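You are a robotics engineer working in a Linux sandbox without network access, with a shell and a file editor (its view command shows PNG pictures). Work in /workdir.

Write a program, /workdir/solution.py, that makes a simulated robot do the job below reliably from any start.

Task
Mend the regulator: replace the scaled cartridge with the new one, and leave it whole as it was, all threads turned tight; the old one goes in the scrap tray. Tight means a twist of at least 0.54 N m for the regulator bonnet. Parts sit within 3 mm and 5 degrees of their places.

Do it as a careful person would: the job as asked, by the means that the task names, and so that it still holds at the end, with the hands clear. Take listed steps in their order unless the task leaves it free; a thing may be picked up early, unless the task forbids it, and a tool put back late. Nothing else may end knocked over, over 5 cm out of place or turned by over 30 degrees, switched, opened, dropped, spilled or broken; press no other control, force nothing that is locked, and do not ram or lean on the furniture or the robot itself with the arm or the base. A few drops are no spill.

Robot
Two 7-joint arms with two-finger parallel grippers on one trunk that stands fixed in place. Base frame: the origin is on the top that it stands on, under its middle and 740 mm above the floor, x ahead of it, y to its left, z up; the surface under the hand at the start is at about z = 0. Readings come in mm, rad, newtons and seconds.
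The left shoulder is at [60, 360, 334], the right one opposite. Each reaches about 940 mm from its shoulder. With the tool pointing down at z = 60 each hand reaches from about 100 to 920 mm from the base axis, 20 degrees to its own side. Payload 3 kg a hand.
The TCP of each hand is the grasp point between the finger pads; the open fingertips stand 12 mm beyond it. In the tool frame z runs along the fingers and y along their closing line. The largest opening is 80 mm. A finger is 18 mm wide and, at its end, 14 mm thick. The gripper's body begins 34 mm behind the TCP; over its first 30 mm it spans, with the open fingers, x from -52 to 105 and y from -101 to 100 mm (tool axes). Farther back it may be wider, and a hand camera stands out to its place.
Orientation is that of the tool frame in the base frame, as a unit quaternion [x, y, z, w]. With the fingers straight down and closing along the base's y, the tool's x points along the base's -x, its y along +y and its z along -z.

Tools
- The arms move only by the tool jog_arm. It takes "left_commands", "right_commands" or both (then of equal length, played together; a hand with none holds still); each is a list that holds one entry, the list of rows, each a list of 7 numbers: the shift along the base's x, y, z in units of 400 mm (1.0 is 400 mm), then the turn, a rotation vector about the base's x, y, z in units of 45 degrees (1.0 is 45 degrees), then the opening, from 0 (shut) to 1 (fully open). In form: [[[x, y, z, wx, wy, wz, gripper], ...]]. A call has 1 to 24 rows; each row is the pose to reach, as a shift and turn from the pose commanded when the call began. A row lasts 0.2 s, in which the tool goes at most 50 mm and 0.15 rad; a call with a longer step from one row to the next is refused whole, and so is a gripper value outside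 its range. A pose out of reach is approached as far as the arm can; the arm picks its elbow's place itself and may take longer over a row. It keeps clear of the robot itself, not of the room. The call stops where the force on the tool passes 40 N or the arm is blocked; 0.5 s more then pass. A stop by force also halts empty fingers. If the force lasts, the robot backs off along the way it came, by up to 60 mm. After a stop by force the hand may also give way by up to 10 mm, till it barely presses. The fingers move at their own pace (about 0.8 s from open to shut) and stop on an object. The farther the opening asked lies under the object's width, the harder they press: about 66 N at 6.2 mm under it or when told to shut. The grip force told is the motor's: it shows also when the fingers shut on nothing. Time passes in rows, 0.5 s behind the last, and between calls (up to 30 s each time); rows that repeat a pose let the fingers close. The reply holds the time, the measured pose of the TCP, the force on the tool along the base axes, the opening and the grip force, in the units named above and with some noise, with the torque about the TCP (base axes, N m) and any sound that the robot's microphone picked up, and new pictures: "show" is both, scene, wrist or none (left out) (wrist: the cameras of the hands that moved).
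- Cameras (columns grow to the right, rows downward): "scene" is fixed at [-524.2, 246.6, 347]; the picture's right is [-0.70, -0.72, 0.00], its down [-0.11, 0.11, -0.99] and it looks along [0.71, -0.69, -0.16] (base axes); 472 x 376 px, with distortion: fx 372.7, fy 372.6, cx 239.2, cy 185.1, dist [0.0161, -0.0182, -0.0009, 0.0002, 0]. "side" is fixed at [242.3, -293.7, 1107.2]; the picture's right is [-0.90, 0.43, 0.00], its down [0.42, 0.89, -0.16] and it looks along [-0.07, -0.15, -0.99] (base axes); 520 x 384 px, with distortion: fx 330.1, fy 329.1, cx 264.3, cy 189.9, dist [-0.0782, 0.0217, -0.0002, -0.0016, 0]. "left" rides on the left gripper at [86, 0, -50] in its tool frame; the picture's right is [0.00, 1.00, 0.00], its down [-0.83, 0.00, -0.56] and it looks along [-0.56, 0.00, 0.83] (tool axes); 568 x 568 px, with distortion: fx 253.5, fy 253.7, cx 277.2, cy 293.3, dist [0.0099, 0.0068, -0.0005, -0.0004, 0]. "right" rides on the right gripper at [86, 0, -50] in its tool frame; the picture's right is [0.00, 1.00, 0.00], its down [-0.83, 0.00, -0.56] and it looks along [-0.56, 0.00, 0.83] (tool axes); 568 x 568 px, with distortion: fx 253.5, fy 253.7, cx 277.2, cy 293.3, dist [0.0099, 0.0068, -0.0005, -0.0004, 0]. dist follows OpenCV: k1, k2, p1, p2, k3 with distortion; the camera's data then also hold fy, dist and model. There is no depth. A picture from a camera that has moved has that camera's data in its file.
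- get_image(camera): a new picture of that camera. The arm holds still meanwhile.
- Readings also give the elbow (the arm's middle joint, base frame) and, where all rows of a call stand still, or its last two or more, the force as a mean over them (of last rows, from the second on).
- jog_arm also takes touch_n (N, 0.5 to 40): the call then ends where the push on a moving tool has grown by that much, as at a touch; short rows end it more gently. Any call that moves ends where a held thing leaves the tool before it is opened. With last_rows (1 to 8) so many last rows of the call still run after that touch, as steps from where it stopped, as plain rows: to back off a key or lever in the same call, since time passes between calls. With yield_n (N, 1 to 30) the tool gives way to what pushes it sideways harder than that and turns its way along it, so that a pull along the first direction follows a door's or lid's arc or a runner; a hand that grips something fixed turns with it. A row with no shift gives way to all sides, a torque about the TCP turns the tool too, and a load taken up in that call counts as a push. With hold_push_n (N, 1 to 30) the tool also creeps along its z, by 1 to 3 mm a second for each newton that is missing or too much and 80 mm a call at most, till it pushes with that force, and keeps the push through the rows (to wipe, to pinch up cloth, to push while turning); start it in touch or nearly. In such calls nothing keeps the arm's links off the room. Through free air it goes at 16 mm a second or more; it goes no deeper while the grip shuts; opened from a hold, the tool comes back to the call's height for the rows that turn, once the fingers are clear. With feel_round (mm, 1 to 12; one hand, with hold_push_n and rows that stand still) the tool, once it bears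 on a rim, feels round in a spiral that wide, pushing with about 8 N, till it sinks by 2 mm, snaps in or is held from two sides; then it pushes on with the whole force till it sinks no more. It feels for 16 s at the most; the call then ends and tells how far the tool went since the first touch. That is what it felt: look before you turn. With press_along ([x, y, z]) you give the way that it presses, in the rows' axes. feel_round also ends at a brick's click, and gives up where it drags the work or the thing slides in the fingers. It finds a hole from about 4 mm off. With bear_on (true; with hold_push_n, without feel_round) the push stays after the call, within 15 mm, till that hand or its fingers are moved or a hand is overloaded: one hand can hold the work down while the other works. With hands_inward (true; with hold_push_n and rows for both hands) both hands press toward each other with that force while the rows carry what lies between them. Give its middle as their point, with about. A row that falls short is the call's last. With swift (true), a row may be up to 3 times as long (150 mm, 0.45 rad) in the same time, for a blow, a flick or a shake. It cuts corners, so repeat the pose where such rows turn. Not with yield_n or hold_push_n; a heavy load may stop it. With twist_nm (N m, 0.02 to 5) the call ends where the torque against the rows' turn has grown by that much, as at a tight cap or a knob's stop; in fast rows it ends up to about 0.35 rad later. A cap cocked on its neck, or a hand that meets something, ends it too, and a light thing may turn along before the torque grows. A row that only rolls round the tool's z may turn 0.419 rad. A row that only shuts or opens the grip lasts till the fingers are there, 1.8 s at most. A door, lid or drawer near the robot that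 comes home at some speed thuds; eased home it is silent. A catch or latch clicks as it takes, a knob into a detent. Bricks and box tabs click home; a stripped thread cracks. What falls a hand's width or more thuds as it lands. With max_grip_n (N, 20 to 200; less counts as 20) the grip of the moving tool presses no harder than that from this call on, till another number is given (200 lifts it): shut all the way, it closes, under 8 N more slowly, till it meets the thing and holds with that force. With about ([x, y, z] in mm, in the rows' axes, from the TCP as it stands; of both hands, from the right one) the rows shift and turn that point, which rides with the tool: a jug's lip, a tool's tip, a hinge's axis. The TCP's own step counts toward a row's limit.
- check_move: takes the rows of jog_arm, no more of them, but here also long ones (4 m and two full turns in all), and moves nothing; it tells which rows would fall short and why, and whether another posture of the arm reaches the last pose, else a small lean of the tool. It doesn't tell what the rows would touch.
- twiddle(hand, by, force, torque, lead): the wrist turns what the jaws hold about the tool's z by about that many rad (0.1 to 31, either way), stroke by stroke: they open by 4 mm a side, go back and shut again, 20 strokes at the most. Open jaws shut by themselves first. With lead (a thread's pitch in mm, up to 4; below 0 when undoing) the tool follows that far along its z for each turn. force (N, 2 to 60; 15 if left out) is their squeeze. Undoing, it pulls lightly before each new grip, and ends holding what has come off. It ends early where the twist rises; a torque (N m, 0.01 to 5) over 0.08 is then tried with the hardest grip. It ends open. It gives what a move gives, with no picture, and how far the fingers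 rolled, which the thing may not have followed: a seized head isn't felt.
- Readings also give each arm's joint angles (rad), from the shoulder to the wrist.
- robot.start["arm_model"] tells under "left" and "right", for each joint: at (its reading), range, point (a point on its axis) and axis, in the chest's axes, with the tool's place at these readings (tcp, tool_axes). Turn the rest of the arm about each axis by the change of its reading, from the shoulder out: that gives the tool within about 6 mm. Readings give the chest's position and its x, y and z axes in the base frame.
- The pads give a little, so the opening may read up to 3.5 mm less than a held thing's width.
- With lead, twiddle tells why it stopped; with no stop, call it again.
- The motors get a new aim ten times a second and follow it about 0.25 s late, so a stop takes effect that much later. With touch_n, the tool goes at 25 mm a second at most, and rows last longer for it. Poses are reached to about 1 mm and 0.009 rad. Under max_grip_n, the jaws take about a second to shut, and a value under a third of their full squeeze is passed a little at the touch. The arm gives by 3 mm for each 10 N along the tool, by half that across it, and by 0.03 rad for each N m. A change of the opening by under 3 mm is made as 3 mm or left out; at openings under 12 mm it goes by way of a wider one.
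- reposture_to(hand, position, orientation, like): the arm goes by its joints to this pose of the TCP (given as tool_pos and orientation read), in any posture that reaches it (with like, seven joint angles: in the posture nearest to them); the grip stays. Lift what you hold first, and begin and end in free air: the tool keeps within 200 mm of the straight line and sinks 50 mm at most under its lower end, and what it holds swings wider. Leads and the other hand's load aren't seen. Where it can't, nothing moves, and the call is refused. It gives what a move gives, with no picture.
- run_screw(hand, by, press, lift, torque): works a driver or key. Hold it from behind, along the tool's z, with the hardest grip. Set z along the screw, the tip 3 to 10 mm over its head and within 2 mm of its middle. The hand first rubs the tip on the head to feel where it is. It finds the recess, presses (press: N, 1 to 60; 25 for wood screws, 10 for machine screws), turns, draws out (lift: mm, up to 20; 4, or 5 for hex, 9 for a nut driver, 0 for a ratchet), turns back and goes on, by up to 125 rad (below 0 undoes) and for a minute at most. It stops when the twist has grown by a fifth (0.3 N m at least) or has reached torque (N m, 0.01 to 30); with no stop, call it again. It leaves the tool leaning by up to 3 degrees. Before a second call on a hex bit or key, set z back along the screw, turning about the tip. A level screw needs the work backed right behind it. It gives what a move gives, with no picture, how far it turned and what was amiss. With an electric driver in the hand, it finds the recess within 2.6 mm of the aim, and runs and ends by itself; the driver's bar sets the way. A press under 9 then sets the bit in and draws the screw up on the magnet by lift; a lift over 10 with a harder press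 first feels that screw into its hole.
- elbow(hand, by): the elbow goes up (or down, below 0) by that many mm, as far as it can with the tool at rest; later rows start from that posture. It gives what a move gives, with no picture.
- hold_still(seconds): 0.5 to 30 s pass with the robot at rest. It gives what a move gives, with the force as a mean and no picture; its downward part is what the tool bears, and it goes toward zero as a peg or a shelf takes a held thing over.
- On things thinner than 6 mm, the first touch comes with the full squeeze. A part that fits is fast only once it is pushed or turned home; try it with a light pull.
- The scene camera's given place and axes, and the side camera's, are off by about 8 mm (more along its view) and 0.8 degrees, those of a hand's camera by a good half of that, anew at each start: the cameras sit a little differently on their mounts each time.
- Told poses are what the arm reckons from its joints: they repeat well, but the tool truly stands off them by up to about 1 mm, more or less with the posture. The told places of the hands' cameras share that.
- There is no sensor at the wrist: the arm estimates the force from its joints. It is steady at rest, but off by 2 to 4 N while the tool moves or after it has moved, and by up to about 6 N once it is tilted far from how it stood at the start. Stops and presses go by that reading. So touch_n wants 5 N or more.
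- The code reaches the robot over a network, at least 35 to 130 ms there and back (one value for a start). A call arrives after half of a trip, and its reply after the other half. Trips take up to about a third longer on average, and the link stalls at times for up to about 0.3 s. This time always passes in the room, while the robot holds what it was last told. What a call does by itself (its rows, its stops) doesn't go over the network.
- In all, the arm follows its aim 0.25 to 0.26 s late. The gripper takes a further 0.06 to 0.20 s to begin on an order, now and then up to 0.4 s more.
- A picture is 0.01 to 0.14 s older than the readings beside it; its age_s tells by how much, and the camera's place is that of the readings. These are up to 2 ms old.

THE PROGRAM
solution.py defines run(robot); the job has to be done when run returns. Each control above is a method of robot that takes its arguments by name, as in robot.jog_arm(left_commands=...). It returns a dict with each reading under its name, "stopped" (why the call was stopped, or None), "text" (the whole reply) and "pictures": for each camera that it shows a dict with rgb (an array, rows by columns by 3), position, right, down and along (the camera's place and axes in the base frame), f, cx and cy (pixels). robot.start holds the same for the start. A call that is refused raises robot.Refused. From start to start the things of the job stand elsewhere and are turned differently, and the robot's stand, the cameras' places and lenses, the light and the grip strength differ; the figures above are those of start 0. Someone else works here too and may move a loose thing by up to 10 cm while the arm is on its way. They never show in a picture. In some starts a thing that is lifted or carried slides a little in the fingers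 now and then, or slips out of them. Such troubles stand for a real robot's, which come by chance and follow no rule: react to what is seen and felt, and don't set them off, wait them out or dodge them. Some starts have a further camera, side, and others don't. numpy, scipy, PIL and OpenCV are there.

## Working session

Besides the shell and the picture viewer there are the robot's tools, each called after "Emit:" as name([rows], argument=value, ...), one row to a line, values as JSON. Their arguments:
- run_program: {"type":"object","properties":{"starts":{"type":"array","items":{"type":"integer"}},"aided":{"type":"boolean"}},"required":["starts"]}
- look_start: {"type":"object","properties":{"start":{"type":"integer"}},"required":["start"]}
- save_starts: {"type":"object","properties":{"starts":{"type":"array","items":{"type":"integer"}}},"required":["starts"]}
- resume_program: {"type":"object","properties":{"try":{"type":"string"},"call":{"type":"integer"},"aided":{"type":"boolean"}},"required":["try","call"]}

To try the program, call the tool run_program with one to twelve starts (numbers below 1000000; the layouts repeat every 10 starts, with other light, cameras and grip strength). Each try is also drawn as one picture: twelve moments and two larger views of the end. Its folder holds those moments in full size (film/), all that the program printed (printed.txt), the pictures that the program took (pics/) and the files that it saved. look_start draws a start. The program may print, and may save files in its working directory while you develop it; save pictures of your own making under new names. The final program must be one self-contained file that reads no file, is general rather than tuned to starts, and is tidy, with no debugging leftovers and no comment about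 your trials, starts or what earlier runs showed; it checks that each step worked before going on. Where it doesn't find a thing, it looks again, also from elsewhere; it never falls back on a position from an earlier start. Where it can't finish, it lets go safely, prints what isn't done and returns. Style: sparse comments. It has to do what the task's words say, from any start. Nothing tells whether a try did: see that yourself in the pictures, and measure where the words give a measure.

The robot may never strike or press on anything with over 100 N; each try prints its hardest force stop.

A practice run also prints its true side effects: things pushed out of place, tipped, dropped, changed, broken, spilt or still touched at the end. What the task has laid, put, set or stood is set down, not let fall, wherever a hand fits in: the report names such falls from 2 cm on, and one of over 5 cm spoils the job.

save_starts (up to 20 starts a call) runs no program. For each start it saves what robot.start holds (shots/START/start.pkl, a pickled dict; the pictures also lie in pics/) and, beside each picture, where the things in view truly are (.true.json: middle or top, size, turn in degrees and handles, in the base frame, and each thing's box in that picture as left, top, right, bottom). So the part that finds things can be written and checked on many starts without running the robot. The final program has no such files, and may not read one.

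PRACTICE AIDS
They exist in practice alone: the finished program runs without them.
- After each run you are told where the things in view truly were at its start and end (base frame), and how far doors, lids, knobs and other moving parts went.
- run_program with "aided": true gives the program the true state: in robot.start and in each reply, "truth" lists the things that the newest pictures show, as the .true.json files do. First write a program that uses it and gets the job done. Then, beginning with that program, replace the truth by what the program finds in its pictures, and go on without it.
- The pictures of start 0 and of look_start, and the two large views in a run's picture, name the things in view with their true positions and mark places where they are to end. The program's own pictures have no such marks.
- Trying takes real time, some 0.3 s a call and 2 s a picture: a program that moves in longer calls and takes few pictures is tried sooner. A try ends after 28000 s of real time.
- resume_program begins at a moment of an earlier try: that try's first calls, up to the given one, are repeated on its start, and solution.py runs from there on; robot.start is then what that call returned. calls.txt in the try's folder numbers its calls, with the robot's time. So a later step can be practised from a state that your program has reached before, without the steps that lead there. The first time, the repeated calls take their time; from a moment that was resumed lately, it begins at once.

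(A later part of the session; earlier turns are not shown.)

View /workdir/view/m1.png

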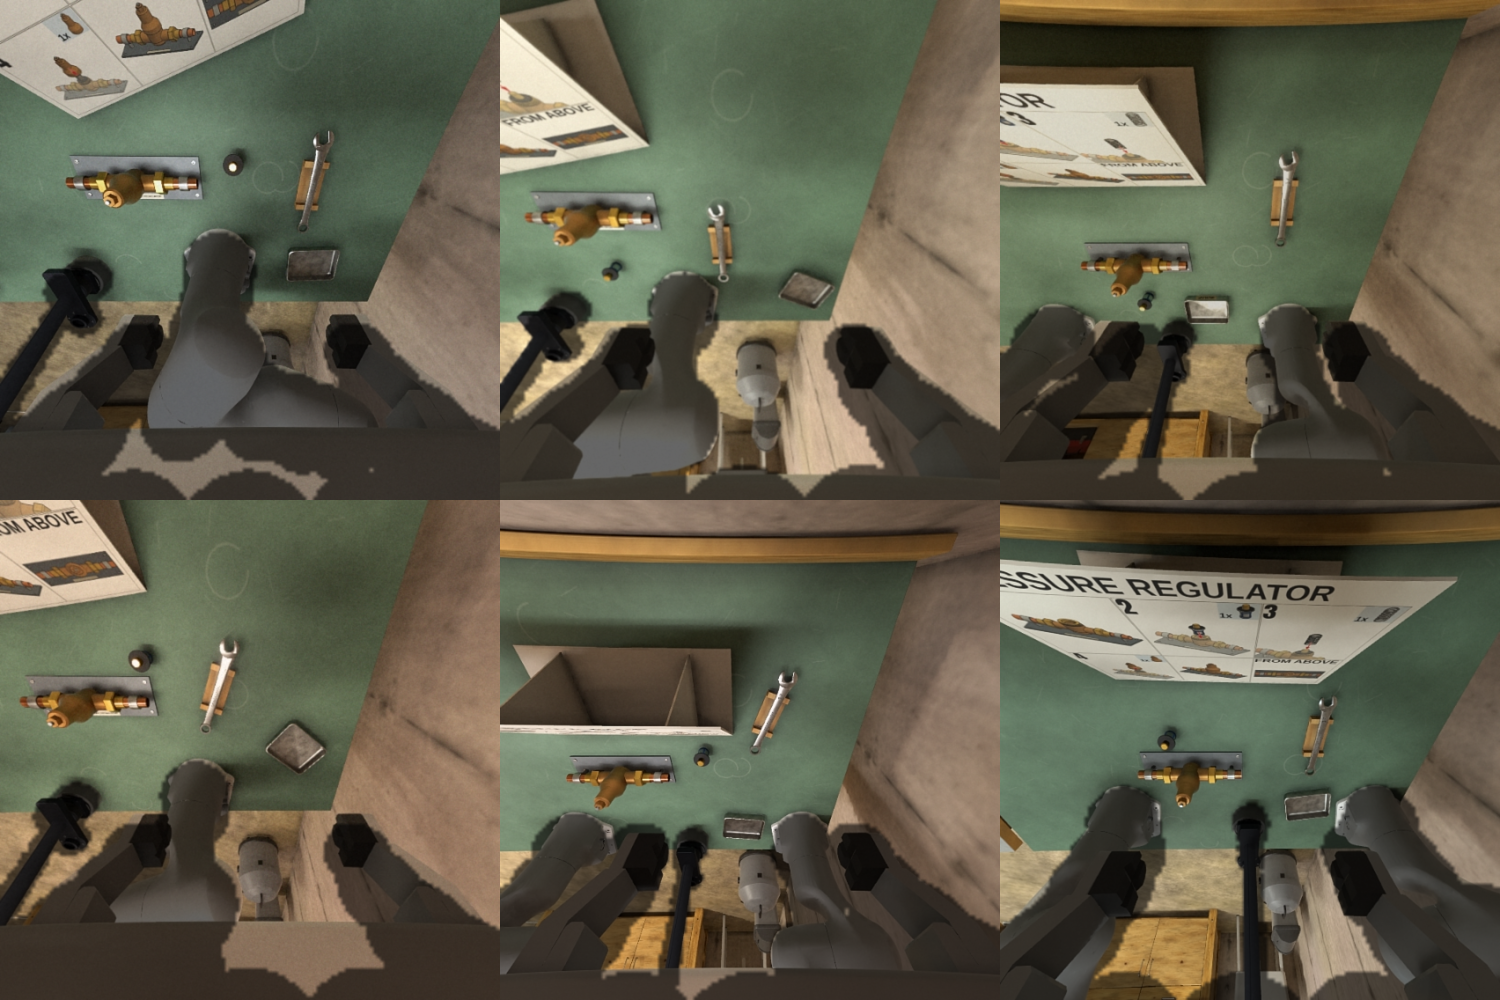

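```bash
cd /workdir; ls; wc -l src/* dev/*; cat src/a_head.py src/b_plan.py
```

```text
__pycache__
dev
pics
runs
shots
solution.py
src
start0
view
   57 src/a_head.py
  251 src/b_plan.py
  144 src/c_hand.py
   64 src/d_view.py
  317 src/e_job.py
   62 dev/base.py
    8 dev/build.sh
   36 dev/data.py
   24 dev/e1.py
   26 dev/e2.py
   22 dev/e3.py
   35 dev/e4.py
   26 dev/e5.py
   53 dev/e6.py
   59 dev/geo.py
   64 dev/hooks.py
   63 dev/kin.py
    7 dev/lay.py
    2 dev/log.sh
   17 dev/mont.py
   28 dev/t_dbg.py
   22 dev/t_plan.py
   42 dev/truth_eyes.py
 1429 total
"""Replaces the cartridge of a pressure regulator. Lengths are in mm, angles in rad."""
from collections import namedtuple

import cv2
import numpy as np
from scipy.optimize import least_squares, minimize
from scipy.spatial.transform import Rotation

UP = np.array([0.0, 0.0, 1.0])
TURN = 2 * np.pi
HOVER = 215.0
LEAD = 2.0
TIGHT = 0.85


class Trouble(Exception):
    """A step did not work."""


def spin(yaw):
    return Rotation.from_rotvec(np.multiply.outer(yaw, UP)).as_matrix()


def down(yaw, lean=0.0):
    """Fingers down; a positive lean lifts the camera's side of the hand."""
    return spin(yaw) @ Rotation.from_rotvec([0, lean + np.pi, 0]).as_matrix()


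def wrap(angle):
    return (angle + np.pi) % TURN - np.pi


def at(xy, z):
    return np.array([xy[0], xy[1], z], float)


def norm(v):
    return np.sqrt(np.einsum('...i,...i', v, v))


def unit(v):
    return v / np.maximum(norm(v), 1e-9)[..., None]


def placed(points, pose):
    """Points of a thing's own frame in the base frame; pose is x, y, yaw."""
    return np.asarray(points, float) @ spin(pose[2]).T + at(pose, 0)


# width and opening are the fingers'; hold is the grip's height over the foot; seat is the foot's height in the regulator.
Part = namedtuple('Part', 'name radius height width opening hold seat')
BONNET = Part('bonnet', 27, 82, 33.8, 54, 55, 65)
SPRING = Part('spring', 12, 42, 24.3, 48, 33, 78)
OLD = Part('old cartridge', 20, 56, 14.5, 44, 53.5, 38)
NEW = OLD._replace(name='new cartridge')
SEARCH = [np.array([np.cos(a), np.sin(a)]) * r for r, n in ((0, 1), (1.6, 6), (3.2, 12), (4.8, 16)) for a in np.arange(n) * TURN / n]


# Kinematics, obstacles and planning

class Arm:
    """An arm's kinematics, with balls that cover its links and its hand."""

    def __init__(self, start, name):
        model = start['arm_model'][name]
        chest, axes = np.array(start['chest position']), np.array(start['chest axes'])
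        self.zero = np.array(model['at'])
        self.low, self.high = np.array(model['range']).T
        self.point = np.array(model['point']) @ axes + chest
        self.axis = unit(np.array(model['axis']) @ axes)
        self.tcp = np.array(model['tcp']) @ axes + chest
        self.tool = Rotation.from_matrix((np.array(model['tool_axes']) @ axes).T).as_matrix()
        self.cross = np.cross(np.eye(3), self.axis[:, None])
        self.shoulder, elbow, wrist = self.point[[1, 3, 5]]
        upper = unit(self.point[2] - self.shoulder)
        fore = self.axis[4] * np.sign(self.axis[4] @ (wrist - elbow))
        side = self.axis[5] * (-1 if name == 'left' else 1)
        rods = [(1, self.shoulder - 60 * self.axis[1], self.shoulder + 60 * self.axis[1], 65, 3),
                (1, self.shoulder - 165 * UP, self.shoulder - 100 * UP, 68, 2),
                (2, self.shoulder + 90 * upper, self.shoulder + 225 * upper, 62, 3),
                (3, elbow - 55 * self.axis[3], elbow + 55 * self.axis[3], 60, 3),
                (4, wrist - 310 * fore, wrist - 215 * fore, 60, 3),
                (5, wrist - 160 * fore + 65 * side, wrist - 60 * fore + 85 * side, 42, 3),
                (5, wrist + 80 * side, wrist, 52, 3)]
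        hand = [(6, (0, 0, -242), (0, 0, -142), 50, 3), (7, (0, 0, -110), (0, 0, -110), 48, 1),
                (7, (0, -68, -80), (0, 68, -80), 33, 5),
                (7, (-11, -82, -54), (-11, 82, -54), 20, 7), (7, (11, -82, -54), (11, 82, -54), 20, 7),
                (7, (48, 0, -72), (86, 0, -56), 22, 3), (7, (-33, 0, -56), (-33, 0, -56), 21, 1),
                (7, (0, -38, -22), (0, 38, -22), 15, 2), (7, (0, -32, 0), (0, 32, 0), 13, 2),
                (7, (0, 0, 0), (0, 0, 32), 27, 2)]
        rods += [(link, self.tcp + self.tool @ a, self.tcp + self.tool @ b, r, n) for link, a, b, r, n in hand]
        self.link = np.concatenate([[link] * n for link, _, _, _, n in rods])
        self.ball = np.concatenate([np.linspace(a, b, n) for _, a, b, _, n in rods])
        self.radius = np.concatenate([[float(r)] * n for _, _, _, r, n in rods])
        from_end = np.arange(len(self.link))[::-1]
        self.load, self.finger = from_end < 2, (from_end >= 2) & (from_end < 6)
        self.pairs = np.nonzero((self.link[:, None] <= 2) & (self.link >= 5) | (self.link[:, None] == 3) & (self.link >= 6))

    def frames(self, q):
        turn = np.atleast_2d(q) - self.zero
        sin, cos = np.sin(turn)[..., None, None], np.cos(turn)[..., None, None]
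        step = np.eye(3) + sin * self.cross + (1 - cos) * (self.cross @ self.cross)
        rot, shift = np.tile(np.eye(3), (len(turn), 8, 1, 1)), np.zeros((len(turn), 8, 3))
        for j in range(7):
            rot[:, j + 1] = rot[:, j] @ step[:, j]
            shift[:, j + 1] = shift[:, j] + (rot[:, j] - rot[:, j + 1]) @ self.point[j]
        return rot, shift

    def pose(self, q):
        tcp, tool, _ = self.motion(q)
        return tcp[0], tool[0]

    def balls(self, q):
        rot, shift = self.frames(q)
        return np.einsum('nkij,kj->nki', rot[:, self.link], self.ball) + shift[:, self.link]

    def motion(self, q):
        """The tool's pose, and its motion by each joint with 300 mm counted as one rad."""
        rot, shift = self.frames(q)
        tcp = rot[:, 7] @ self.tcp + shift[:, 7]
        axis = np.einsum('nkij,kj->nki', rot[:, :7], self.axis)
        point = np.einsum('nkij,kj->nki', rot[:, :7], self.point) + shift[:, :7]
        return tcp, rot[:, 7] @ self.tool, np.concatenate([np.cross(axis, tcp[:, None] - point) / 300, axis], 2)

    def agility(self, q):
        return np.linalg.svd(self.motion(q)[2], compute_uv=False)[:, -1]

    def solve(self, q, position, orientation, rounds):
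        """Least joint motion from the postures q to a pose; also gives what was left to go."""
        q = np.array(np.atleast_2d(q), float)
        for _ in range(rounds):
            tcp, tool, moves = self.motion(q)
            turn = Rotation.from_matrix(orientation @ tool.transpose(0, 2, 1)).as_rotvec()
            error = np.concatenate([(position - tcp) / 300, turn], 1)
            step = (moves @ np.linalg.solve(moves.transpose(0, 2, 1) @ moves + 1e-4 * np.eye(6), error[..., None]))[..., 0]
            q = np.clip(q + step / np.maximum(1, 2 * abs(step).max(1))[:, None], self.low, self.high)
        return q, 300 * norm(error)


def box(pose, low, high):
    middle, half = np.add(low, high) / 2, np.subtract(high, low) / 2
    rot = spin(pose[2])

    def distance(p):
        out = abs((p - at(pose, 0)) @ rot - middle) - half
        return norm(np.maximum(out, 0)) + np.minimum(out.max(-1), 0)
    return distance


def pillar(xy, radius, top):
    def distance(p):
        side, above = norm(p[..., :2] - xy[:2]) - radius, p[..., 2] - top
        return np.hypot(np.maximum(side, 0), np.maximum(above, 0)) + np.minimum(np.maximum(side, above), 0)
    return distance


def rod(a, b, radius):
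    a, along = np.array(a, float), np.subtract(b, a)

    def distance(p):
        share = np.clip((p - a) @ along / (along @ along), 0, 1)
        return norm(p - a - share[..., None] * along) - radius
    return distance


def union(*shapes):
    return lambda p: np.min([shape(p) for shape in shapes], 0)


def leaflet_shape(pose):
    body, face = box(pose, (-100, -214, 0), (100, 214, 268)), spin(pose[2]) @ [-0.892, 0, 0.451]
    return lambda p: np.maximum(body(p), (p - at(pose, 0)) @ face - 90)


def regulator_shape(pose, top):
    return union(box(pose, (-25, -138, 0), (25, 138, 68)), pillar(pose, 29, top))


def walls_shape(pose):
    """The walls behind and beside the bench, with their pipes; pose is the regulator's."""
    return union(box(pose, (450, -3000, 0), (3000, 3000, 3000)), box(pose, (390, -3000, 580), (3000, 3000, 900)),
                 box(pose, (-3000, -3000, 0), (3000, -770, 3000)))


def stand_shape(arms):
    origin = np.zeros(3)
    feet = [box(at(arm.shoulder, 0), low, high) for arm in arms
            for low, high in (((-155, -95, 0), (75, 95, 25)), ((-150, -70, 0), (65, 70, 140)))]
    return union(pillar(origin, 56, 85), box(origin, (-112, -37, 60), (57, 37, 114)), rod((0, 0, 100), (-180, 0, 1000), 24),
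                 box(origin, (-300, -130, 900), (-40, 130, 1200)), *feet)


Station = namedtuple('Station', 'q xy yaw lean sweep room')


class Planner:
    """Finds postures and joint paths for one arm that keep clear of the room and the other arm."""

    def __init__(self, arm, shapes, other, loaded=False):
        self.arm, self.shapes = arm, shapes
        self.used = ~arm.load | loaded
        self.others = other[0].balls(other[1])[0][~other[0].load], other[0].radius[~other[0].load]
        self.random = np.random.default_rng(int(1e4 * abs(other[1]).sum()) + len(shapes))

    def room(self, q, touch=None):
        """Clearance of the postures q. At work the hand may be low, and near the things named in touch."""
        arm = self.arm
        balls = arm.balls(q)
        hand = arm.link == 7
        gap = np.where(hand & (touch is not None), np.inf, balls[..., 2] - 75)
        for name, shape in self.shapes.items():
            gap = np.minimum(gap, np.where(hand & (name in (touch or ())), np.inf, shape(balls)))
        centres, radii = self.others
        squares = (balls ** 2).sum(-1)[..., None] + (centres ** 2).sum(-1) - 2 * balls @ centres.T
        gap = np.minimum(gap, (np.sqrt(abs(squares)) - radii).min(-1) - 10)
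        gap = (gap - arm.radius - np.where(arm.link < 6, 12, 0))[:, self.used & (arm.link > 1)].min(1)
        a, b = arm.pairs
        own = (norm(balls[:, a] - balls[:, b]) - arm.radius[a] - arm.radius[b])[:, self.used[b]].min(1)
        limits = np.minimum(q - arm.low, arm.high - q).reshape(-1, 7).min(1)
        return np.minimum.reduce([gap, own, 250 * limits])

    def follow(self, q, poses, touch, agility=0.07):
        """Clearance along straight moves through the poses, and the postures at their end."""
        room = self.room(q, touch)
        for position, orientation in poses:
            ahead, miss = self.arm.solve(q, position, orientation, 4)
            jump = abs(ahead - q).max(1)
            room = np.minimum.reduce([room, self.room(ahead, touch), 200 - 200 * miss, 200 * (0.9 - jump),
                                      250 * (self.arm.agility(ahead) - agility)])
            q = ahead
        return room, q

    def seeds(self, position, count):
        arm = self.arm
        q = self.random.normal([0, 0, 0, 2.2, 0, 1.2, -0.8], [0.9, 0.7, 0.9, 0.5, 0.9, 0.5, 1.5], (count, 7))
        aim = position - arm.shoulder
        q[:, 0] += np.arctan2(aim[1], aim[0]) * np.sign(arm.axis[0, 2])
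        return np.clip(q, arm.low + 0.1, arm.high - 0.1)

    def best(self, near, position, orientation, judge, enough):
        """Evolves postures and yaws for a position; gives the best one's yaw, and what judge said of it."""
        arm, random = self.arm, self.random
        q = np.vstack([self.seeds(position, 260), near + random.normal(0, 0.2, (60, 7))])
        yaw = random.uniform(-np.pi, np.pi, len(q))
        pool = []
        for spread, rounds in ((0.3, 25), (0.2, 9), (0.12, 7), (0.06, 6), (0, 6)):
            q, miss = arm.solve(q, position, orientation(yaw), rounds)
            q, yaw = q[miss < 0.5], yaw[miss < 0.5]
            if len(q):
                room, end = judge(q, yaw)
                merit = np.minimum(room, enough) + 0.05 * np.minimum(room, 90) - 2.5 * norm((end - near) * [1, 1, 1, 1, 1, 1, 0.4])
                pool = sorted(pool + list(zip(merit, q, yaw, room, end)), key=lambda entry: -entry[0])[:24]
            if not pool:
                return 0.0, -np.inf, near
            parents = [pool[i % len(pool)] for i in range(96)]
            q = np.array([entry[1] for entry in parents]) + random.normal(0, spread, (96, 7))
            yaw = np.array([entry[2] for entry in parents]) + random.normal(0, spread, 96)
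        return pool[0][2:]

    def station(self, near, xy, z, touch=(), lean=0.0, sweep=0.0):
        """A posture over xy from which the hand can go straight down to z and turn by half of sweep either way."""
        def judge(q, yaw):
            room, top = self.follow(q, [(at(xy, h), down(yaw, lean)) for h in np.linspace(z, HOVER, 5)[1:]], touch)
            for way in (-0.5, 0.5) if sweep else ():
                turns = way * np.linspace(0, sweep, int(sweep / 0.7) + 2)[1:]
                room = np.minimum(room, self.follow(q, [(at(xy, z), down(yaw + t)) for t in turns], touch)[0])
            return np.minimum(room, self.room(top)), top
        yaw, room, q = self.best(near, at(xy, z), lambda yaw: down(yaw, lean), judge, 35)
        return Station(q, np.array(xy[:2], float), yaw, lean, sweep, room)

    def free(self, a, b, margin):
        return self.room(np.linspace(a, b, int(abs(b - a).max() / 0.04) + 2)).min() >= margin

    def path(self, start, goal):
        """Joint waypoints from start to goal, found by two trees that grow toward each other."""
        ends = self.room(np.array([start, goal])).min()
        for margin, tries in ((min(32, ends - 1), 150), (min(20, ends - 3), 300), (min(8, ends - 6), 1000)):
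            if self.free(start, goal, margin):
                return [goal]
            trees = [[[start]], [[goal]]]
            for n in range(tries):
                grown, other = trees[n % 2], trees[1 - n % 2]
                aim = start + self.random.uniform() * (goal - start) + self.random.normal(0, 0.3 + n / 600, 7)
                branch = self.grow(grown, np.clip(aim, self.arm.low, self.arm.high), margin)
                if branch:
                    meeting = self.grow(other, branch[-1], margin)
                    if meeting and np.allclose(meeting[-1], branch[-1]):
                        way = branch + meeting[-2::-1]
                        return self.shorten(way[::-1] if n % 2 else way, margin)
        raise Trouble('no clear path for the arm')

    def grow(self, tree, aim, margin):
        branch = tree[np.argmin(norm(np.array([branch[-1] for branch in tree]) - aim))]
        line = np.linspace(branch[-1], aim, int(abs(aim - branch[-1]).max() / 0.04) + 2)
        reach = np.cumprod(self.room(line) >= margin).sum()
        if reach < min(4, len(line)):
            return None
        tree.append(branch + [line[reach - 1 if reach == len(line) else reach - 2]])
        return tree[-1]

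    def shorten(self, way, margin):
        dense = np.vstack([np.linspace(a, b, 4, endpoint=False) for a, b in zip(way, way[1:])] + [way[-1]])
        short, i = [], 0
        while i < len(dense) - 1:
            i = next((j for j in range(len(dense) - 1, i + 1, -1) if self.free(dense[i], dense[j], margin)), i + 1)
            short.append(dense[i])
        return short
```

```bash
cd /workdir; cat src/c_hand.py src/d_view.py
```

```text
# Moving a hand

class Refusal(Trouble):
    """The robot did not take a call."""


class Lost(Trouble):
    """The held part has left the fingers."""


class Hand:
    """One arm with its gripper and camera; readings is shared by both and always holds the latest reply."""

    def __init__(self, robot, name, readings):
        self.robot, self.name, self.readings = robot, name, readings
        self.arm = Arm(robot.start, name)
        self.opening, self.aim, self.aim_rot = min(self.gap, 80), self.pos, self.rot
        self.part = None
        self.mount = np.zeros(6)
        self.calibrated = False
        self.rest = None

    def read(self, key):
        return np.array(self.readings[f'{self.name}_{key}'], float)

    pos = property(lambda self: self.read('tool_pos'))
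    rot = property(lambda self: Rotation.from_quat(self.read('orientation')).as_matrix())
    yaw = property(lambda self: np.arctan2(-self.rot[0, 1], self.rot[1, 1]))
    q = property(lambda self: self.read('joint angles'))
    gap = property(lambda self: float(self.read('finger_gap')))
    force = property(lambda self: self.read('force'))
    twist = property(lambda self: self.read('ft_torque')[2])

    def call(self, control, **arguments):
        try:
            reply = getattr(self.robot, control)(**arguments)
        except self.robot.Refused as refusal:
            raise Refusal(f'a move was refused ({refusal})')
        self.readings.update(reply)
        if reply['stopped']:
            self.aim, self.aim_rot = self.pos, self.rot
        if self.part and self.gap < self.part.width - 6:
            part, self.part = self.part, None
            raise Lost(f'the {part.name} slipped out of the fingers')
        return reply['stopped']

    def jog(self, shifts, turns, **options):
        """Rows of shifts and turns from the aim, which is the pose last commanded; gives the reason of a stop."""
        rows = [[*map(float, shift / 400), *map(float, turn / (np.pi / 4)), self.opening / 80] for shift, turn in zip(shifts, turns)]
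        self.aim = self.aim + shifts[-1]
        self.aim_rot = Rotation.from_rotvec(turns[-1]).as_matrix() @ self.aim_rot
        return self.call('jog_arm', **{f'{self.name}_commands': [rows]}, **options)

    def tie_aim(self):
        """Without a load the hand stands within a hair of its aim."""
        self.aim = np.clip(self.aim, self.pos - 0.7, self.pos + 0.7)
        turn = Rotation.from_matrix(self.aim_rot @ self.rot.T).as_rotvec()
        self.aim_rot = Rotation.from_rotvec(np.clip(turn, -0.007, 0.007)).as_matrix() @ self.rot

    def shift(self, by, turn=(0, 0, 0), step=35.0, turn_step=0.13, **options):
        count = int(max(norm(np.array(by, float)) / step, norm(np.array(turn, float)) / turn_step)) + 1
        for first in range(0, count, 22):
            shares = np.arange(1, min(22, count - first) + 1) / count
            shares = np.append(shares, shares[-1])
            stopped = self.jog(np.outer(shares, by), np.outer(shares, turn), **options)
            if stopped:
                return stopped
        return None

    def toward(self, position, orientation, **options):
        return self.shift(position - self.aim, Rotation.from_matrix(orientation @ self.aim_rot.T).as_rotvec(), **options)

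    def go(self, position, orientation, within=2.0, **options):
        """A straight move through free air."""
        for _ in range(3):
            stopped = self.toward(position, orientation, **options)
            if stopped:
                raise Trouble(f'the {self.name} hand was stopped on its way ({stopped})')
            self.tie_aim()
            if norm(position - self.aim) < within:
                return
        if norm(position - self.aim) > 3:
            raise Trouble(f'the {self.name} hand did not reach its aim')

    def feel(self, position, orientation, force=6.0, step=4.0, expected=np.inf):
        """Goes down until it touches at the expected height, or twice at another; False if the way was free."""
        for _ in range(6):
            if not self.toward(position, orientation, step=step, touch_n=force):
                return False
            if abs(self.pos[2] - expected) < 1.8:
                break
            expected, step = self.pos[2], 1.5
            self.aim[:2] = position[:2]
            self.shift(2.5 * UP)
        return True

    def set_opening(self, opening):
        self.opening = float(min(opening, 80))
        if opening:
            self.part = None
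        self.jog(np.zeros((3, 3)), np.zeros((3, 3)))

    def grip(self, part):
        self.set_opening(0)
        if abs(self.gap - part.width) > 3:
            self.set_opening(part.opening)
            raise Trouble(f'the fingers did not find the {part.name}')
        self.part = part

    def travel(self, planner, goal):
        """Goes by the joints along a planned path, and plans again where the arm has strayed from it."""
        for _ in range(5):
            last = self.q
            for corner in planner.path(last, goal):
                count = int(max(abs(corner - last)[:6].max() / 0.6, abs(corner - last)[6] / 1.2)) + 1
                if not all(self.step(planner, q) for q in np.linspace(last, corner, count + 1)[1:]):
                    break
                last = corner
            if norm(self.pos - self.arm.pose(goal)[0]) < 5 and abs(self.q - goal).max() < 0.7:
                return
        raise Trouble(f'the {self.name} arm did not keep to its path')

    def step(self, planner, q):
        position, orientation = self.arm.pose(q)
        try:
            stopped = self.call('reposture_to', hand=self.name, position=position.tolist(), like=q.tolist(),
                                orientation=Rotation.from_matrix(orientation).as_quat().tolist())
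        except Refusal:
            # Close to the robot itself only plain moves are taken.
            poses = [self.arm.pose(between) for between in np.linspace(self.q, q, 4)[1:]]
            if planner.follow(self.q, poses, None, -1)[0][0] < -5:
                raise
            for pose in poses:
                self.go(*pose)
        else:
            if stopped:
                raise Trouble(f'the {self.name} arm was stopped on its way ({stopped})')
            self.aim, self.aim_rot = position, orientation
        return abs(self.q - q).max() < 0.35

    def picture(self):
        return View(self.robot.get_image(camera=self.name)['pictures'][self.name], self)


# Pictures

def ramp(value, zero, one):
    return np.clip((value - zero) / (one - zero), 0, 1).astype(np.float32)


class View:
    """A picture with its camera. Colours are judged against the green mat, which cancels light and colour cast."""

    def __init__(self, picture, hands, hand=None):
        self.hand, self.rgb = hand, np.float32(picture['rgb'])
        self.origin = np.array(picture['position'], float)
        self.axes = np.array([picture[key] for key in ('right', 'down', 'along')], float)
        self.focal = np.array([picture['f'], picture.get('fy', picture['f'])])
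        self.middle = np.array([picture['cx'], picture['cy']])
        self.lens = picture.get('dist', np.zeros(5))
        self.clear = self.past_robot(hands)
        red, green, blue = np.moveaxis(np.log(cv2.GaussianBlur(self.rgb, (0, 0), 0.7) + 4), 2, 0)
        tone = np.stack([red - green, blue - green, green], 2)
        greens = tone[(self.clear > 0.5) & (tone[..., 0] < -0.14) & (tone[..., 1] < 0.05) & (green > 3.5)]
        self.tone = tone - np.float32(np.median(greens, 0) if len(greens) > 500 else (-0.33, -0.3, 4.7))

    def camera(self, mount=None):
        """The camera's place and axes, with the error of its mount taken out."""
        if mount is None:
            mount = self.hand.mount if self.hand else np.zeros(6)
        return self.origin + mount[:3] @ self.axes, Rotation.from_rotvec(mount[3:] / 300).as_matrix() @ self.axes

    def project(self, points, mount=None):
        origin, axes = self.camera(mount)
        local = (points - origin) @ axes.T
        x, y = np.clip(np.moveaxis(local[..., :2], -1, 0) / np.maximum(local[..., 2], 1e-3), -1.6, 1.6)
        k1, k2, p1, p2, k3 = self.lens
        r2 = x * x + y * y
        scale = 1 + r2 * (k1 + r2 * (k2 + r2 * k3))
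        return np.stack([x * scale + 2 * p1 * x * y + p2 * (r2 + 2 * x * x),
                         y * scale + 2 * p2 * x * y + p1 * (r2 + 2 * y * y)], -1) * self.focal + self.middle

    def past_robot(self, hands):
        """1 where the robot itself does not stand in the view."""
        post = np.linspace((0, 0, 100), (-180, 0, 1000), 30)
        balls = [np.c_[post, np.full(30, 28)], [[0, 0, 30, 58], [25, 0, 95, 42], [-35, 0, 95, 42], [-80, 0, 95, 42]]]
        for hand in hands:
            arm = hand.arm
            balls.append(np.c_[arm.balls(hand.q)[0], arm.radius][~arm.load & ~arm.finger])
            balls.append([[*at(arm.shoulder, 60) - [back, 0, 0], 88] for back in (0, 70)])
            for side in (-1, 1):
                finger = [(0, side * (hand.gap / 2 + out), z) for out, z in ((6, 4), (8, -9), (14, -22), (20, -34))]
                balls.append(np.c_[hand.pos + finger @ hand.rot.T, [13, 14, 15, 17]])
            if hand.part:
                balls.append([[*hand.pos - drop * UP, hand.part.radius + 3] for drop in np.linspace(-10, hand.part.hold - 8, 5)])
        balls = np.vstack(balls)
        centres = balls[:, :3] - self.origin
        keep = norm(centres) > balls[:, 3] + 22
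        height, width = self.rgb.shape[:2]
        pixels = np.mgrid[1.5:height:4, 1.5:width:4][::-1].transpose(1, 2, 0)
        rays = unit((pixels - self.middle) / self.focal @ self.axes[:2] + self.axes[2])
        hidden = (rays @ centres[keep].T > np.sqrt(norm(centres[keep]) ** 2 - balls[keep, 3] ** 2)).any(2)
        return cv2.resize(np.float32(~hidden), (width, height))

    def sample(self, image, pixels):
        flat = np.float32(pixels).reshape(-1, pixels.shape[-2], 2)
        return cv2.remap(image, flat, None, cv2.INTER_LINEAR).reshape(pixels.shape[:-1] + image.shape[2:])
```

```bash
cd /workdir; cat src/e_job.py; cat dev/truth_eyes.py dev/build.sh
```

```text
# The job

class Job:
    def __init__(self, robot):
        self.robot = robot
        readings = dict(robot.start)
        self.hands = [Hand(robot, name, readings) for name in ('right', 'left')]
        self.shapes = {'stand': stand_shape([hand.arm for hand in self.hands])}
        self.regulator = self.tray = None
        self.places = {}
        self.main = self.strokes = self.axis = None

    def other(self, hand):
        return self.hands[hand is self.hands[0]]

    def planner(self, hand, other_at_rest=False):
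        other = self.other(hand)
        return Planner(hand.arm, self.shapes, (other.arm, other.rest if other_at_rest else other.q), bool(hand.part))

    def note(self, part, xy):
        """Records where a part stands on the bench; None when it has been taken from there."""
        self.places[part] = xy
        self.shapes.pop(part.name, None)
        if xy is not None:
            self.shapes[part.name] = pillar(xy, part.radius, part.height)

    def note_regulator(self, top):
        self.shapes['regulator'] = regulator_shape(self.regulator, top)

    def note_tray(self, pose):
        self.tray = pose
        self.shapes['tray'] = box(pose, (-66, -51, 0), (66, 51, 26))

    def choose_rest(self, hand):
        planner, best = self.planner(hand), -np.inf
        for angle in (1.0, 0.6, 0.2, -0.2):
            position = at(hand.arm.shoulder, 440) + spin(angle * np.sign(hand.arm.shoulder[1])) @ [390, 0, 0]
            _, room, q = planner.best(hand.q, position, down, lambda q, yaw: (planner.room(q), q), 40)
            merit = min(room, 40) + min(norm(position[:2] - self.regulator[:2]), 600) / 20
            if merit > best:
                hand.rest, best = q, merit

    def retire(self, hand):
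        if abs(hand.q - hand.rest).max() > 0.35:
            hand.travel(self.planner(hand), hand.rest)

    def station(self, hand, xy, z, touch, lean=0.0, sweep=0.0, near=None):
        return self.planner(hand, True).station(hand.q if near is None else near, xy, z, touch, lean, sweep)

    def visit(self, hand, station):
        if station.room < 3:
            raise Trouble('a place is out of the clear reach of the arm')
        self.retire(self.other(hand))
        hand.travel(self.planner(hand), station.q)

    def descend(self, hand, station, xy, z, touch, yaw=None):
        """Goes from over a station down to z, if the arm stays clear on the way."""
        orientation = down(station.yaw if yaw is None else yaw, station.lean)
        way = [(position, orientation) for position in np.linspace(hand.pos, at(xy, z), 5)]
        if self.planner(hand).follow(hand.q, way, touch)[0][0] < 0:
            raise Trouble('the way down is not clear')
        hand.go(at(xy, z), orientation, within=0.6)

    def rise(self, hand):
        hand.go(at(hand.aim, max(hand.pos[2], HOVER)), hand.aim_rot, within=5)

    def choose_main(self):
        """The arm and the stroke that turn the bonnet best."""
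        for sweep, needed in ((2.6, 25), (1.8, 20), (1.2, 14), (0.8, 8), (0.5, 3)):
            options = [(self.station(hand, self.regulator, BONNET.seat + BONNET.hold, ['regulator'], sweep=sweep), hand) for hand in self.hands]
            self.strokes, self.main = max(options, key=lambda option: min(option[0].room, 45))
            if self.strokes.room >= needed:
                return
        raise Trouble('neither arm can turn the bonnet')

    def choose_carrier(self, *ends):
        """The arm and the lean that serve both ends of a transfer; each end is its places, height and neighbour."""
        best = (-np.inf,)
        for lean in (0.0, 0.25, -0.35, 0.45):
            for hand in (self.main, self.other(self.main)):
                stations = []
                for places, z, touch in ends:
                    options = []
                    for xy in places:
                        options.append(self.station(hand, xy, z, touch, lean, near=stations[0].q if stations else None))
                        if options[-1].room > 25:
                            break
                    stations.append(max(options, key=lambda station: station.room))
                    if stations[-1].room < 0:
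                        break
                room = min(station.room for station in stations)
                if room > 20:
                    return hand, stations
                if room > best[0]:
                    best = room, hand, stations
        return best[1:] if best[0] > 5 else None

    def choose_spot(self, part, hands):
        """A free place on the mat near the regulator where these hands can set a part down."""
        spots = self.eyes.free_spots(self.regulator)
        taken = [xy for xy in self.places.values() if xy is not None] + [self.tray[:2]]
        spots = [xy for xy in spots if min(norm(xy - other) for other in taken) > 135]
        near_things = union(*self.shapes.values())
        spots.sort(key=lambda xy: norm(xy - self.regulator[:2]) / 3 - min(near_things(at(xy, 110)), 130))
        tried = []
        for xy in spots:
            if len(tried) < 14 and all(norm(xy - station.xy) > 45 for station in tried):
                tried.append(min((self.station(hand, xy, part.hold, []) for hand in hands), key=lambda station: station.room))
                if tried[-1].room > 22:
                    break
        if not tried:
            raise Trouble(f'no free place for the {part.name}')
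        return max(tried, key=lambda station: station.room).xy

    def set_down(self, hand, station, floor=0.0, touch=()):
        part, orientation = hand.part, down(station.yaw, station.lean)
        self.descend(hand, station, station.xy, floor + part.hold + 25, touch)
        if not hand.feel(at(station.xy, floor + part.hold - 14), orientation, step=3, expected=floor + part.hold):
            raise Trouble(f'the {part.name} did not meet the bench')
        xy = hand.pos[:2]
        hand.set_opening(part.opening)
        self.note(part, xy)
        self.rise(hand)

    def park(self, hand, xy):
        station = self.station(hand, xy, hand.part.hold, [])
        self.visit(hand, station)
        hand.picture()
        self.set_down(hand, station)

    def pick(self, hand, part, station):
        """Takes a part from the bench, wherever it is seen to stand by now."""
        hand.set_opening(part.opening)
        for _ in range(6):
            self.visit(hand, station)
            xy = self.eyes.locate(hand, part, station.xy)
            if norm(xy - station.xy) < 15:
                self.descend(hand, station, xy, part.height + 35, [part.name])
                xy = self.eyes.locate(hand, part, xy)
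            self.note(part, xy)
            if norm(xy - station.xy) < 15:
                break
            self.rise(hand)
            station = self.station(hand, xy, part.hold, [part.name], station.lean)
        else:
            raise Trouble(f'the {part.name} does not stay where it is seen')
        orientation = down(station.yaw, station.lean)
        hand.go(at(xy, part.height + 20), orientation, within=0.6)
        if hand.feel(at(xy, part.hold + 4 * abs(station.lean)), orientation, 8):
            raise Trouble(f'the fingers met something over the {part.name}')
        hand.grip(part)
        self.note(part, None)
        self.rise(hand)

    def reach_into_regulator(self, hand, part, station, yaw=None):
        hand.set_opening(part.opening)
        self.visit(hand, station)
        if not hand.calibrated:
            self.eyes.calibrate(hand, station)
        z = part.seat + part.hold + 4 * abs(station.lean)
        self.descend(hand, station, self.axis, part.seat + part.height + 22, ['regulator'])
        if hand.feel(at(self.axis, z), down(station.yaw, station.lean), 8):
            raise Trouble(f'the fingers met something over the {part.name}')

    def swing(self, hand, yaw, z):
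        """Turns the open hand round the bonnet."""
        hand.tie_aim()
        hand.go(at(self.axis, z), down(yaw), turn_step=0.14)

    def unscrew(self):
        hand, strokes = self.main, self.strokes
        self.reach_into_regulator(hand, BONNET, strokes)
        z, grips = hand.pos[2], []
        for yaw in (0.5, -0.5):
            self.swing(hand, strokes.yaw + yaw * min(strokes.sweep, 1.6), z)
            hand.grip(BONNET)
            grips.append((hand.rot[:2, 1], hand.pos[:2]))
            hand.set_opening(BONNET.opening)
        for stroke in range(int(6 * TURN / strokes.sweep)):
            self.centre(grips)
            self.swing(hand, strokes.yaw - strokes.sweep / 2, z)
            hand.grip(BONNET)
            grips.append((hand.rot[:2, 1], hand.pos[:2]))
            lift = LEAD * strokes.sweep / TURN
            if hand.shift((lift + 1.5) * UP, strokes.sweep * UP, turn_step=0.25 if stroke else 0.1):
                raise Trouble('the bonnet does not turn')
            grips.append((hand.rot[:2, 1], hand.pos[:2]))
            z += lift
            if (stroke + 1) * strokes.sweep > 2 * TURN and not hand.shift(12 * UP, step=1.5, touch_n=7):
                self.swing_up(hand)
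                return
            hand.set_opening(BONNET.opening)
        raise Trouble('the bonnet does not come off')

    def swing_up(self, hand):
        self.rise(hand)
        self.note_regulator(SPRING.seat + SPRING.height)

    def centre(self, grips):
        """Shut fingers stand evenly about the bonnet, which tells where its axis is along their closing line."""
        lines = np.array([line for line, _ in grips])
        offsets = np.array([line @ (xy - self.axis) for line, xy in grips])
        self.axis = self.axis + np.linalg.solve(lines.T @ lines + 0.02 * np.eye(2), lines.T @ offsets)

    def lift_spring(self):
        hand = self.main
        self.reach_into_regulator(hand, SPRING, self.station(hand, self.axis, SPRING.seat + SPRING.hold, ['regulator']))
        hand.grip(SPRING)
        self.rise(hand)
        self.note_regulator(OLD.seat + OLD.height)

    def tray_places(self):
        return placed([(0, 0, 0), (28, 0, 0), (-28, 0, 0), (0, 14, 0), (0, -14, 0)], self.tray)[:, :2]

    def scrap_old(self):
        choice = self.choose_carrier(([self.axis], OLD.seat + OLD.hold, ['regulator']), (self.tray_places(), 4 + OLD.hold, ['tray']))
        hand, (source, goal) = choice
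        self.reach_into_regulator(hand, OLD, source)
        hand.grip(OLD)
        if hand.shift(50 * UP, step=3):
            raise Trouble('the old cartridge does not come out')
        self.rise(hand)
        self.note_regulator(78)
        hand.picture()
        self.visit(hand, goal)
        self.eyes.locate_tray(hand, self.tray)
        self.set_down(hand, goal, 4, ['tray'])

    def fit(self, hand, station, blocked, seated, yaw=None, force=6.0):
        """Lowers the held part until its foot is at the height seated; where it lands at blocked, feels round."""
        part = hand.part
        orientation = down(station.yaw if yaw is None else yaw, station.lean)
        self.descend(hand, station, self.axis, blocked + part.hold + 14, ['regulator'], yaw)
        hand.picture()
        for offset in SEARCH:
            xy = self.axis + offset
            hand.go(at(xy, hand.pos[2]), orientation, within=0.5)
            hand.feel(at(xy, seated + part.hold - 13), orientation, force, 2.5, seated + part.hold)
            if hand.pos[2] - part.hold < (blocked + seated) / 2:
                return
            hand.shift(4 * UP)
        raise Trouble(f'the {part.name} does not go in')

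    def fit_new(self):
        hand, (source, goal) = self.choose_carrier(([self.places[NEW]], NEW.hold, [NEW.name]), ([self.axis], NEW.seat + NEW.hold, ['regulator']))
        if not hand.calibrated:
            self.visit(hand, goal)
            self.eyes.calibrate(hand, goal)
        self.pick(hand, NEW, source)
        self.visit(hand, goal)
        self.fit(hand, goal, 74, NEW.seat, force=28)
        hand.set_opening(NEW.opening)
        self.rise(hand)
        self.note_regulator(NEW.seat + NEW.height)

    def fit_spring(self):
        hand = self.main
        self.pick(hand, SPRING, self.station(hand, self.places[SPRING], SPRING.hold, [SPRING.name]))
        station = self.station(hand, self.axis, SPRING.seat + SPRING.hold, ['regulator'])
        self.visit(hand, station)
        self.fit(hand, station, 93, SPRING.seat)
        hand.set_opening(SPRING.opening)
        self.rise(hand)
        self.note_regulator(SPRING.seat + SPRING.height)

    def fit_bonnet(self):
        hand, strokes = self.main, self.strokes
        self.pick(hand, BONNET, self.station(hand, self.places[BONNET], BONNET.hold, [BONNET.name]))
        self.visit(hand, strokes)
        self.fit(hand, strokes, 89, 71)
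        self.note_regulator(BONNET.seat + BONNET.height + 6)

    def screw_on(self):
        hand, strokes = self.main, self.strokes
        z = hand.pos[2]
        for _ in range(int(6 * TURN / strokes.sweep)):
            slack = hand.twist
            turn = wrap(hand.yaw - strokes.yaw) + strokes.sweep / 2
            before = hand.yaw
            stopped = hand.shift(-(LEAD * turn / TURN + 0.7) * UP, -turn * UP, turn_step=0.16, twist_nm=0.3)
            while stopped and hand.twist - slack < TIGHT and wrap(hand.yaw - strokes.yaw) > -strokes.sweep / 2:
                hand.shift((0, 0, 0), -0.04 * UP)
            tight = hand.twist - slack >= TIGHT
            z -= LEAD * ((before - hand.yaw + 0.2) % TURN - 0.2) / TURN
            hand.set_opening(BONNET.opening)
            if tight:
                self.rise(hand)
                return
            self.swing(hand, strokes.yaw + strokes.sweep / 2, z)
            hand.grip(BONNET)
        raise Trouble('the bonnet does not get tight')

    def run(self):
        self.eyes.survey()
        self.axis = self.regulator[:2]
        for hand in self.hands:
            self.choose_rest(hand)
        self.choose_main()
        self.retire(self.other(self.main))
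        spot = self.choose_spot(BONNET, [self.main])
        self.unscrew()
        self.park(self.main, spot)
        spot = self.choose_spot(SPRING, [self.main])
        self.lift_spring()
        self.park(self.main, spot)
        self.scrap_old()
        self.fit_new()
        self.fit_spring()
        self.fit_bonnet()
        self.screw_on()
        self.retire(self.main)


def run(robot):
    Job(robot).run()

class View:
    def __init__(self, pic, hand=None): self.pic = pic
TN = {'bonnet': 'regulator bonnet', 'spring': 'regulator spring', 'old cartridge': 'scaled cartridge', 'new cartridge': 'new cartridge'}
class Eyes:
    def __init__(self, job): self.job = job
    def true(self, name):
        for k, t in SEEN.items():
            if name in k: return t
    def survey(self):
        job = self.job
        for hand in job.hands:
            way = 1 if hand.name == 'right' else -1
            hand.go(at(hand.pos - [max(0, min(60, hand.pos[0] - 420)), 0, 0], 440), down(0))
            for yaw in (0.5, 1.0):
                hand.shift((0,0,0), way*np.pi/2*UP, turn_step=0.3)
                hand.picture()
        b = self.true('bonnet')['centre']; L = self.true('leaflet'); tr = self.true('tray')
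        L = L or dict(centre=[-170,-50], yaw=90)
        job.regulator = np.array([b[0], b[1], 0 if L['centre'][0] > b[0] else np.pi])
        job.note_regulator(147); job.shapes['walls'] = walls_shape(job.regulator)
        job.shapes['leaflet'] = leaflet_shape(np.array([*L['centre'][:2], np.radians(L['yaw']+90)]))
        job.note_tray(np.array([*tr.get('top', tr.get('centre'))[:2], np.radians(tr['yaw'])]))
        job.note(NEW, np.array(self.true('new cartridge')['centre'][:2]))
        self.span = np.array(self.true('tool rest')['centre'][:2]) if self.true('tool rest') else np.array([2000, 0.])
    def calibrate(self, hand, station):
        if not hand.part: hand.set_opening(80)
        for t in (-0.5, 0.5, 0):
            hand.go(at(station.xy, HOVER), down(station.yaw + t*min(station.sweep, 2.0), station.lean)); hand.picture()
            if not station.sweep: break
        hand.set_opening(54)
        hand.calibrated = True
    def locate(self, hand, part, xy):
        hand.picture()
        return np.array(self.true(part.name)['centre'][:2], float)
    def locate_tray(self, hand, pose):
        hand.picture()
    def free_spots(self, reg):
        g = np.mgrid[-300:301:20, -400:401:20].reshape(2, -1).T
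        g = g[(abs(g[:,0]) > 110) | (abs(g[:,1]) > 200)]
        P = placed(np.c_[g, 0*g[:,0]], reg)[:, :2]
        return [p for p in P if norm(p - self.span) > 150]
#!/bin/bash
cd /workdir
case $1 in
 truth) cat src/a_head.py src/b_plan.py src/c_hand.py dev/truth_eyes.py src/e_job.py dev/hooks.py > solution.py;;
 dev) cat src/a_head.py src/b_plan.py src/c_hand.py src/d_*.py src/e_job.py dev/hooks.py $2 > solution.py;;
 final) cat src/a_head.py src/b_plan.py src/c_hand.py src/d_*.py src/e_job.py > solution.py;;
esac
python3 -m py_compile solution.py
```

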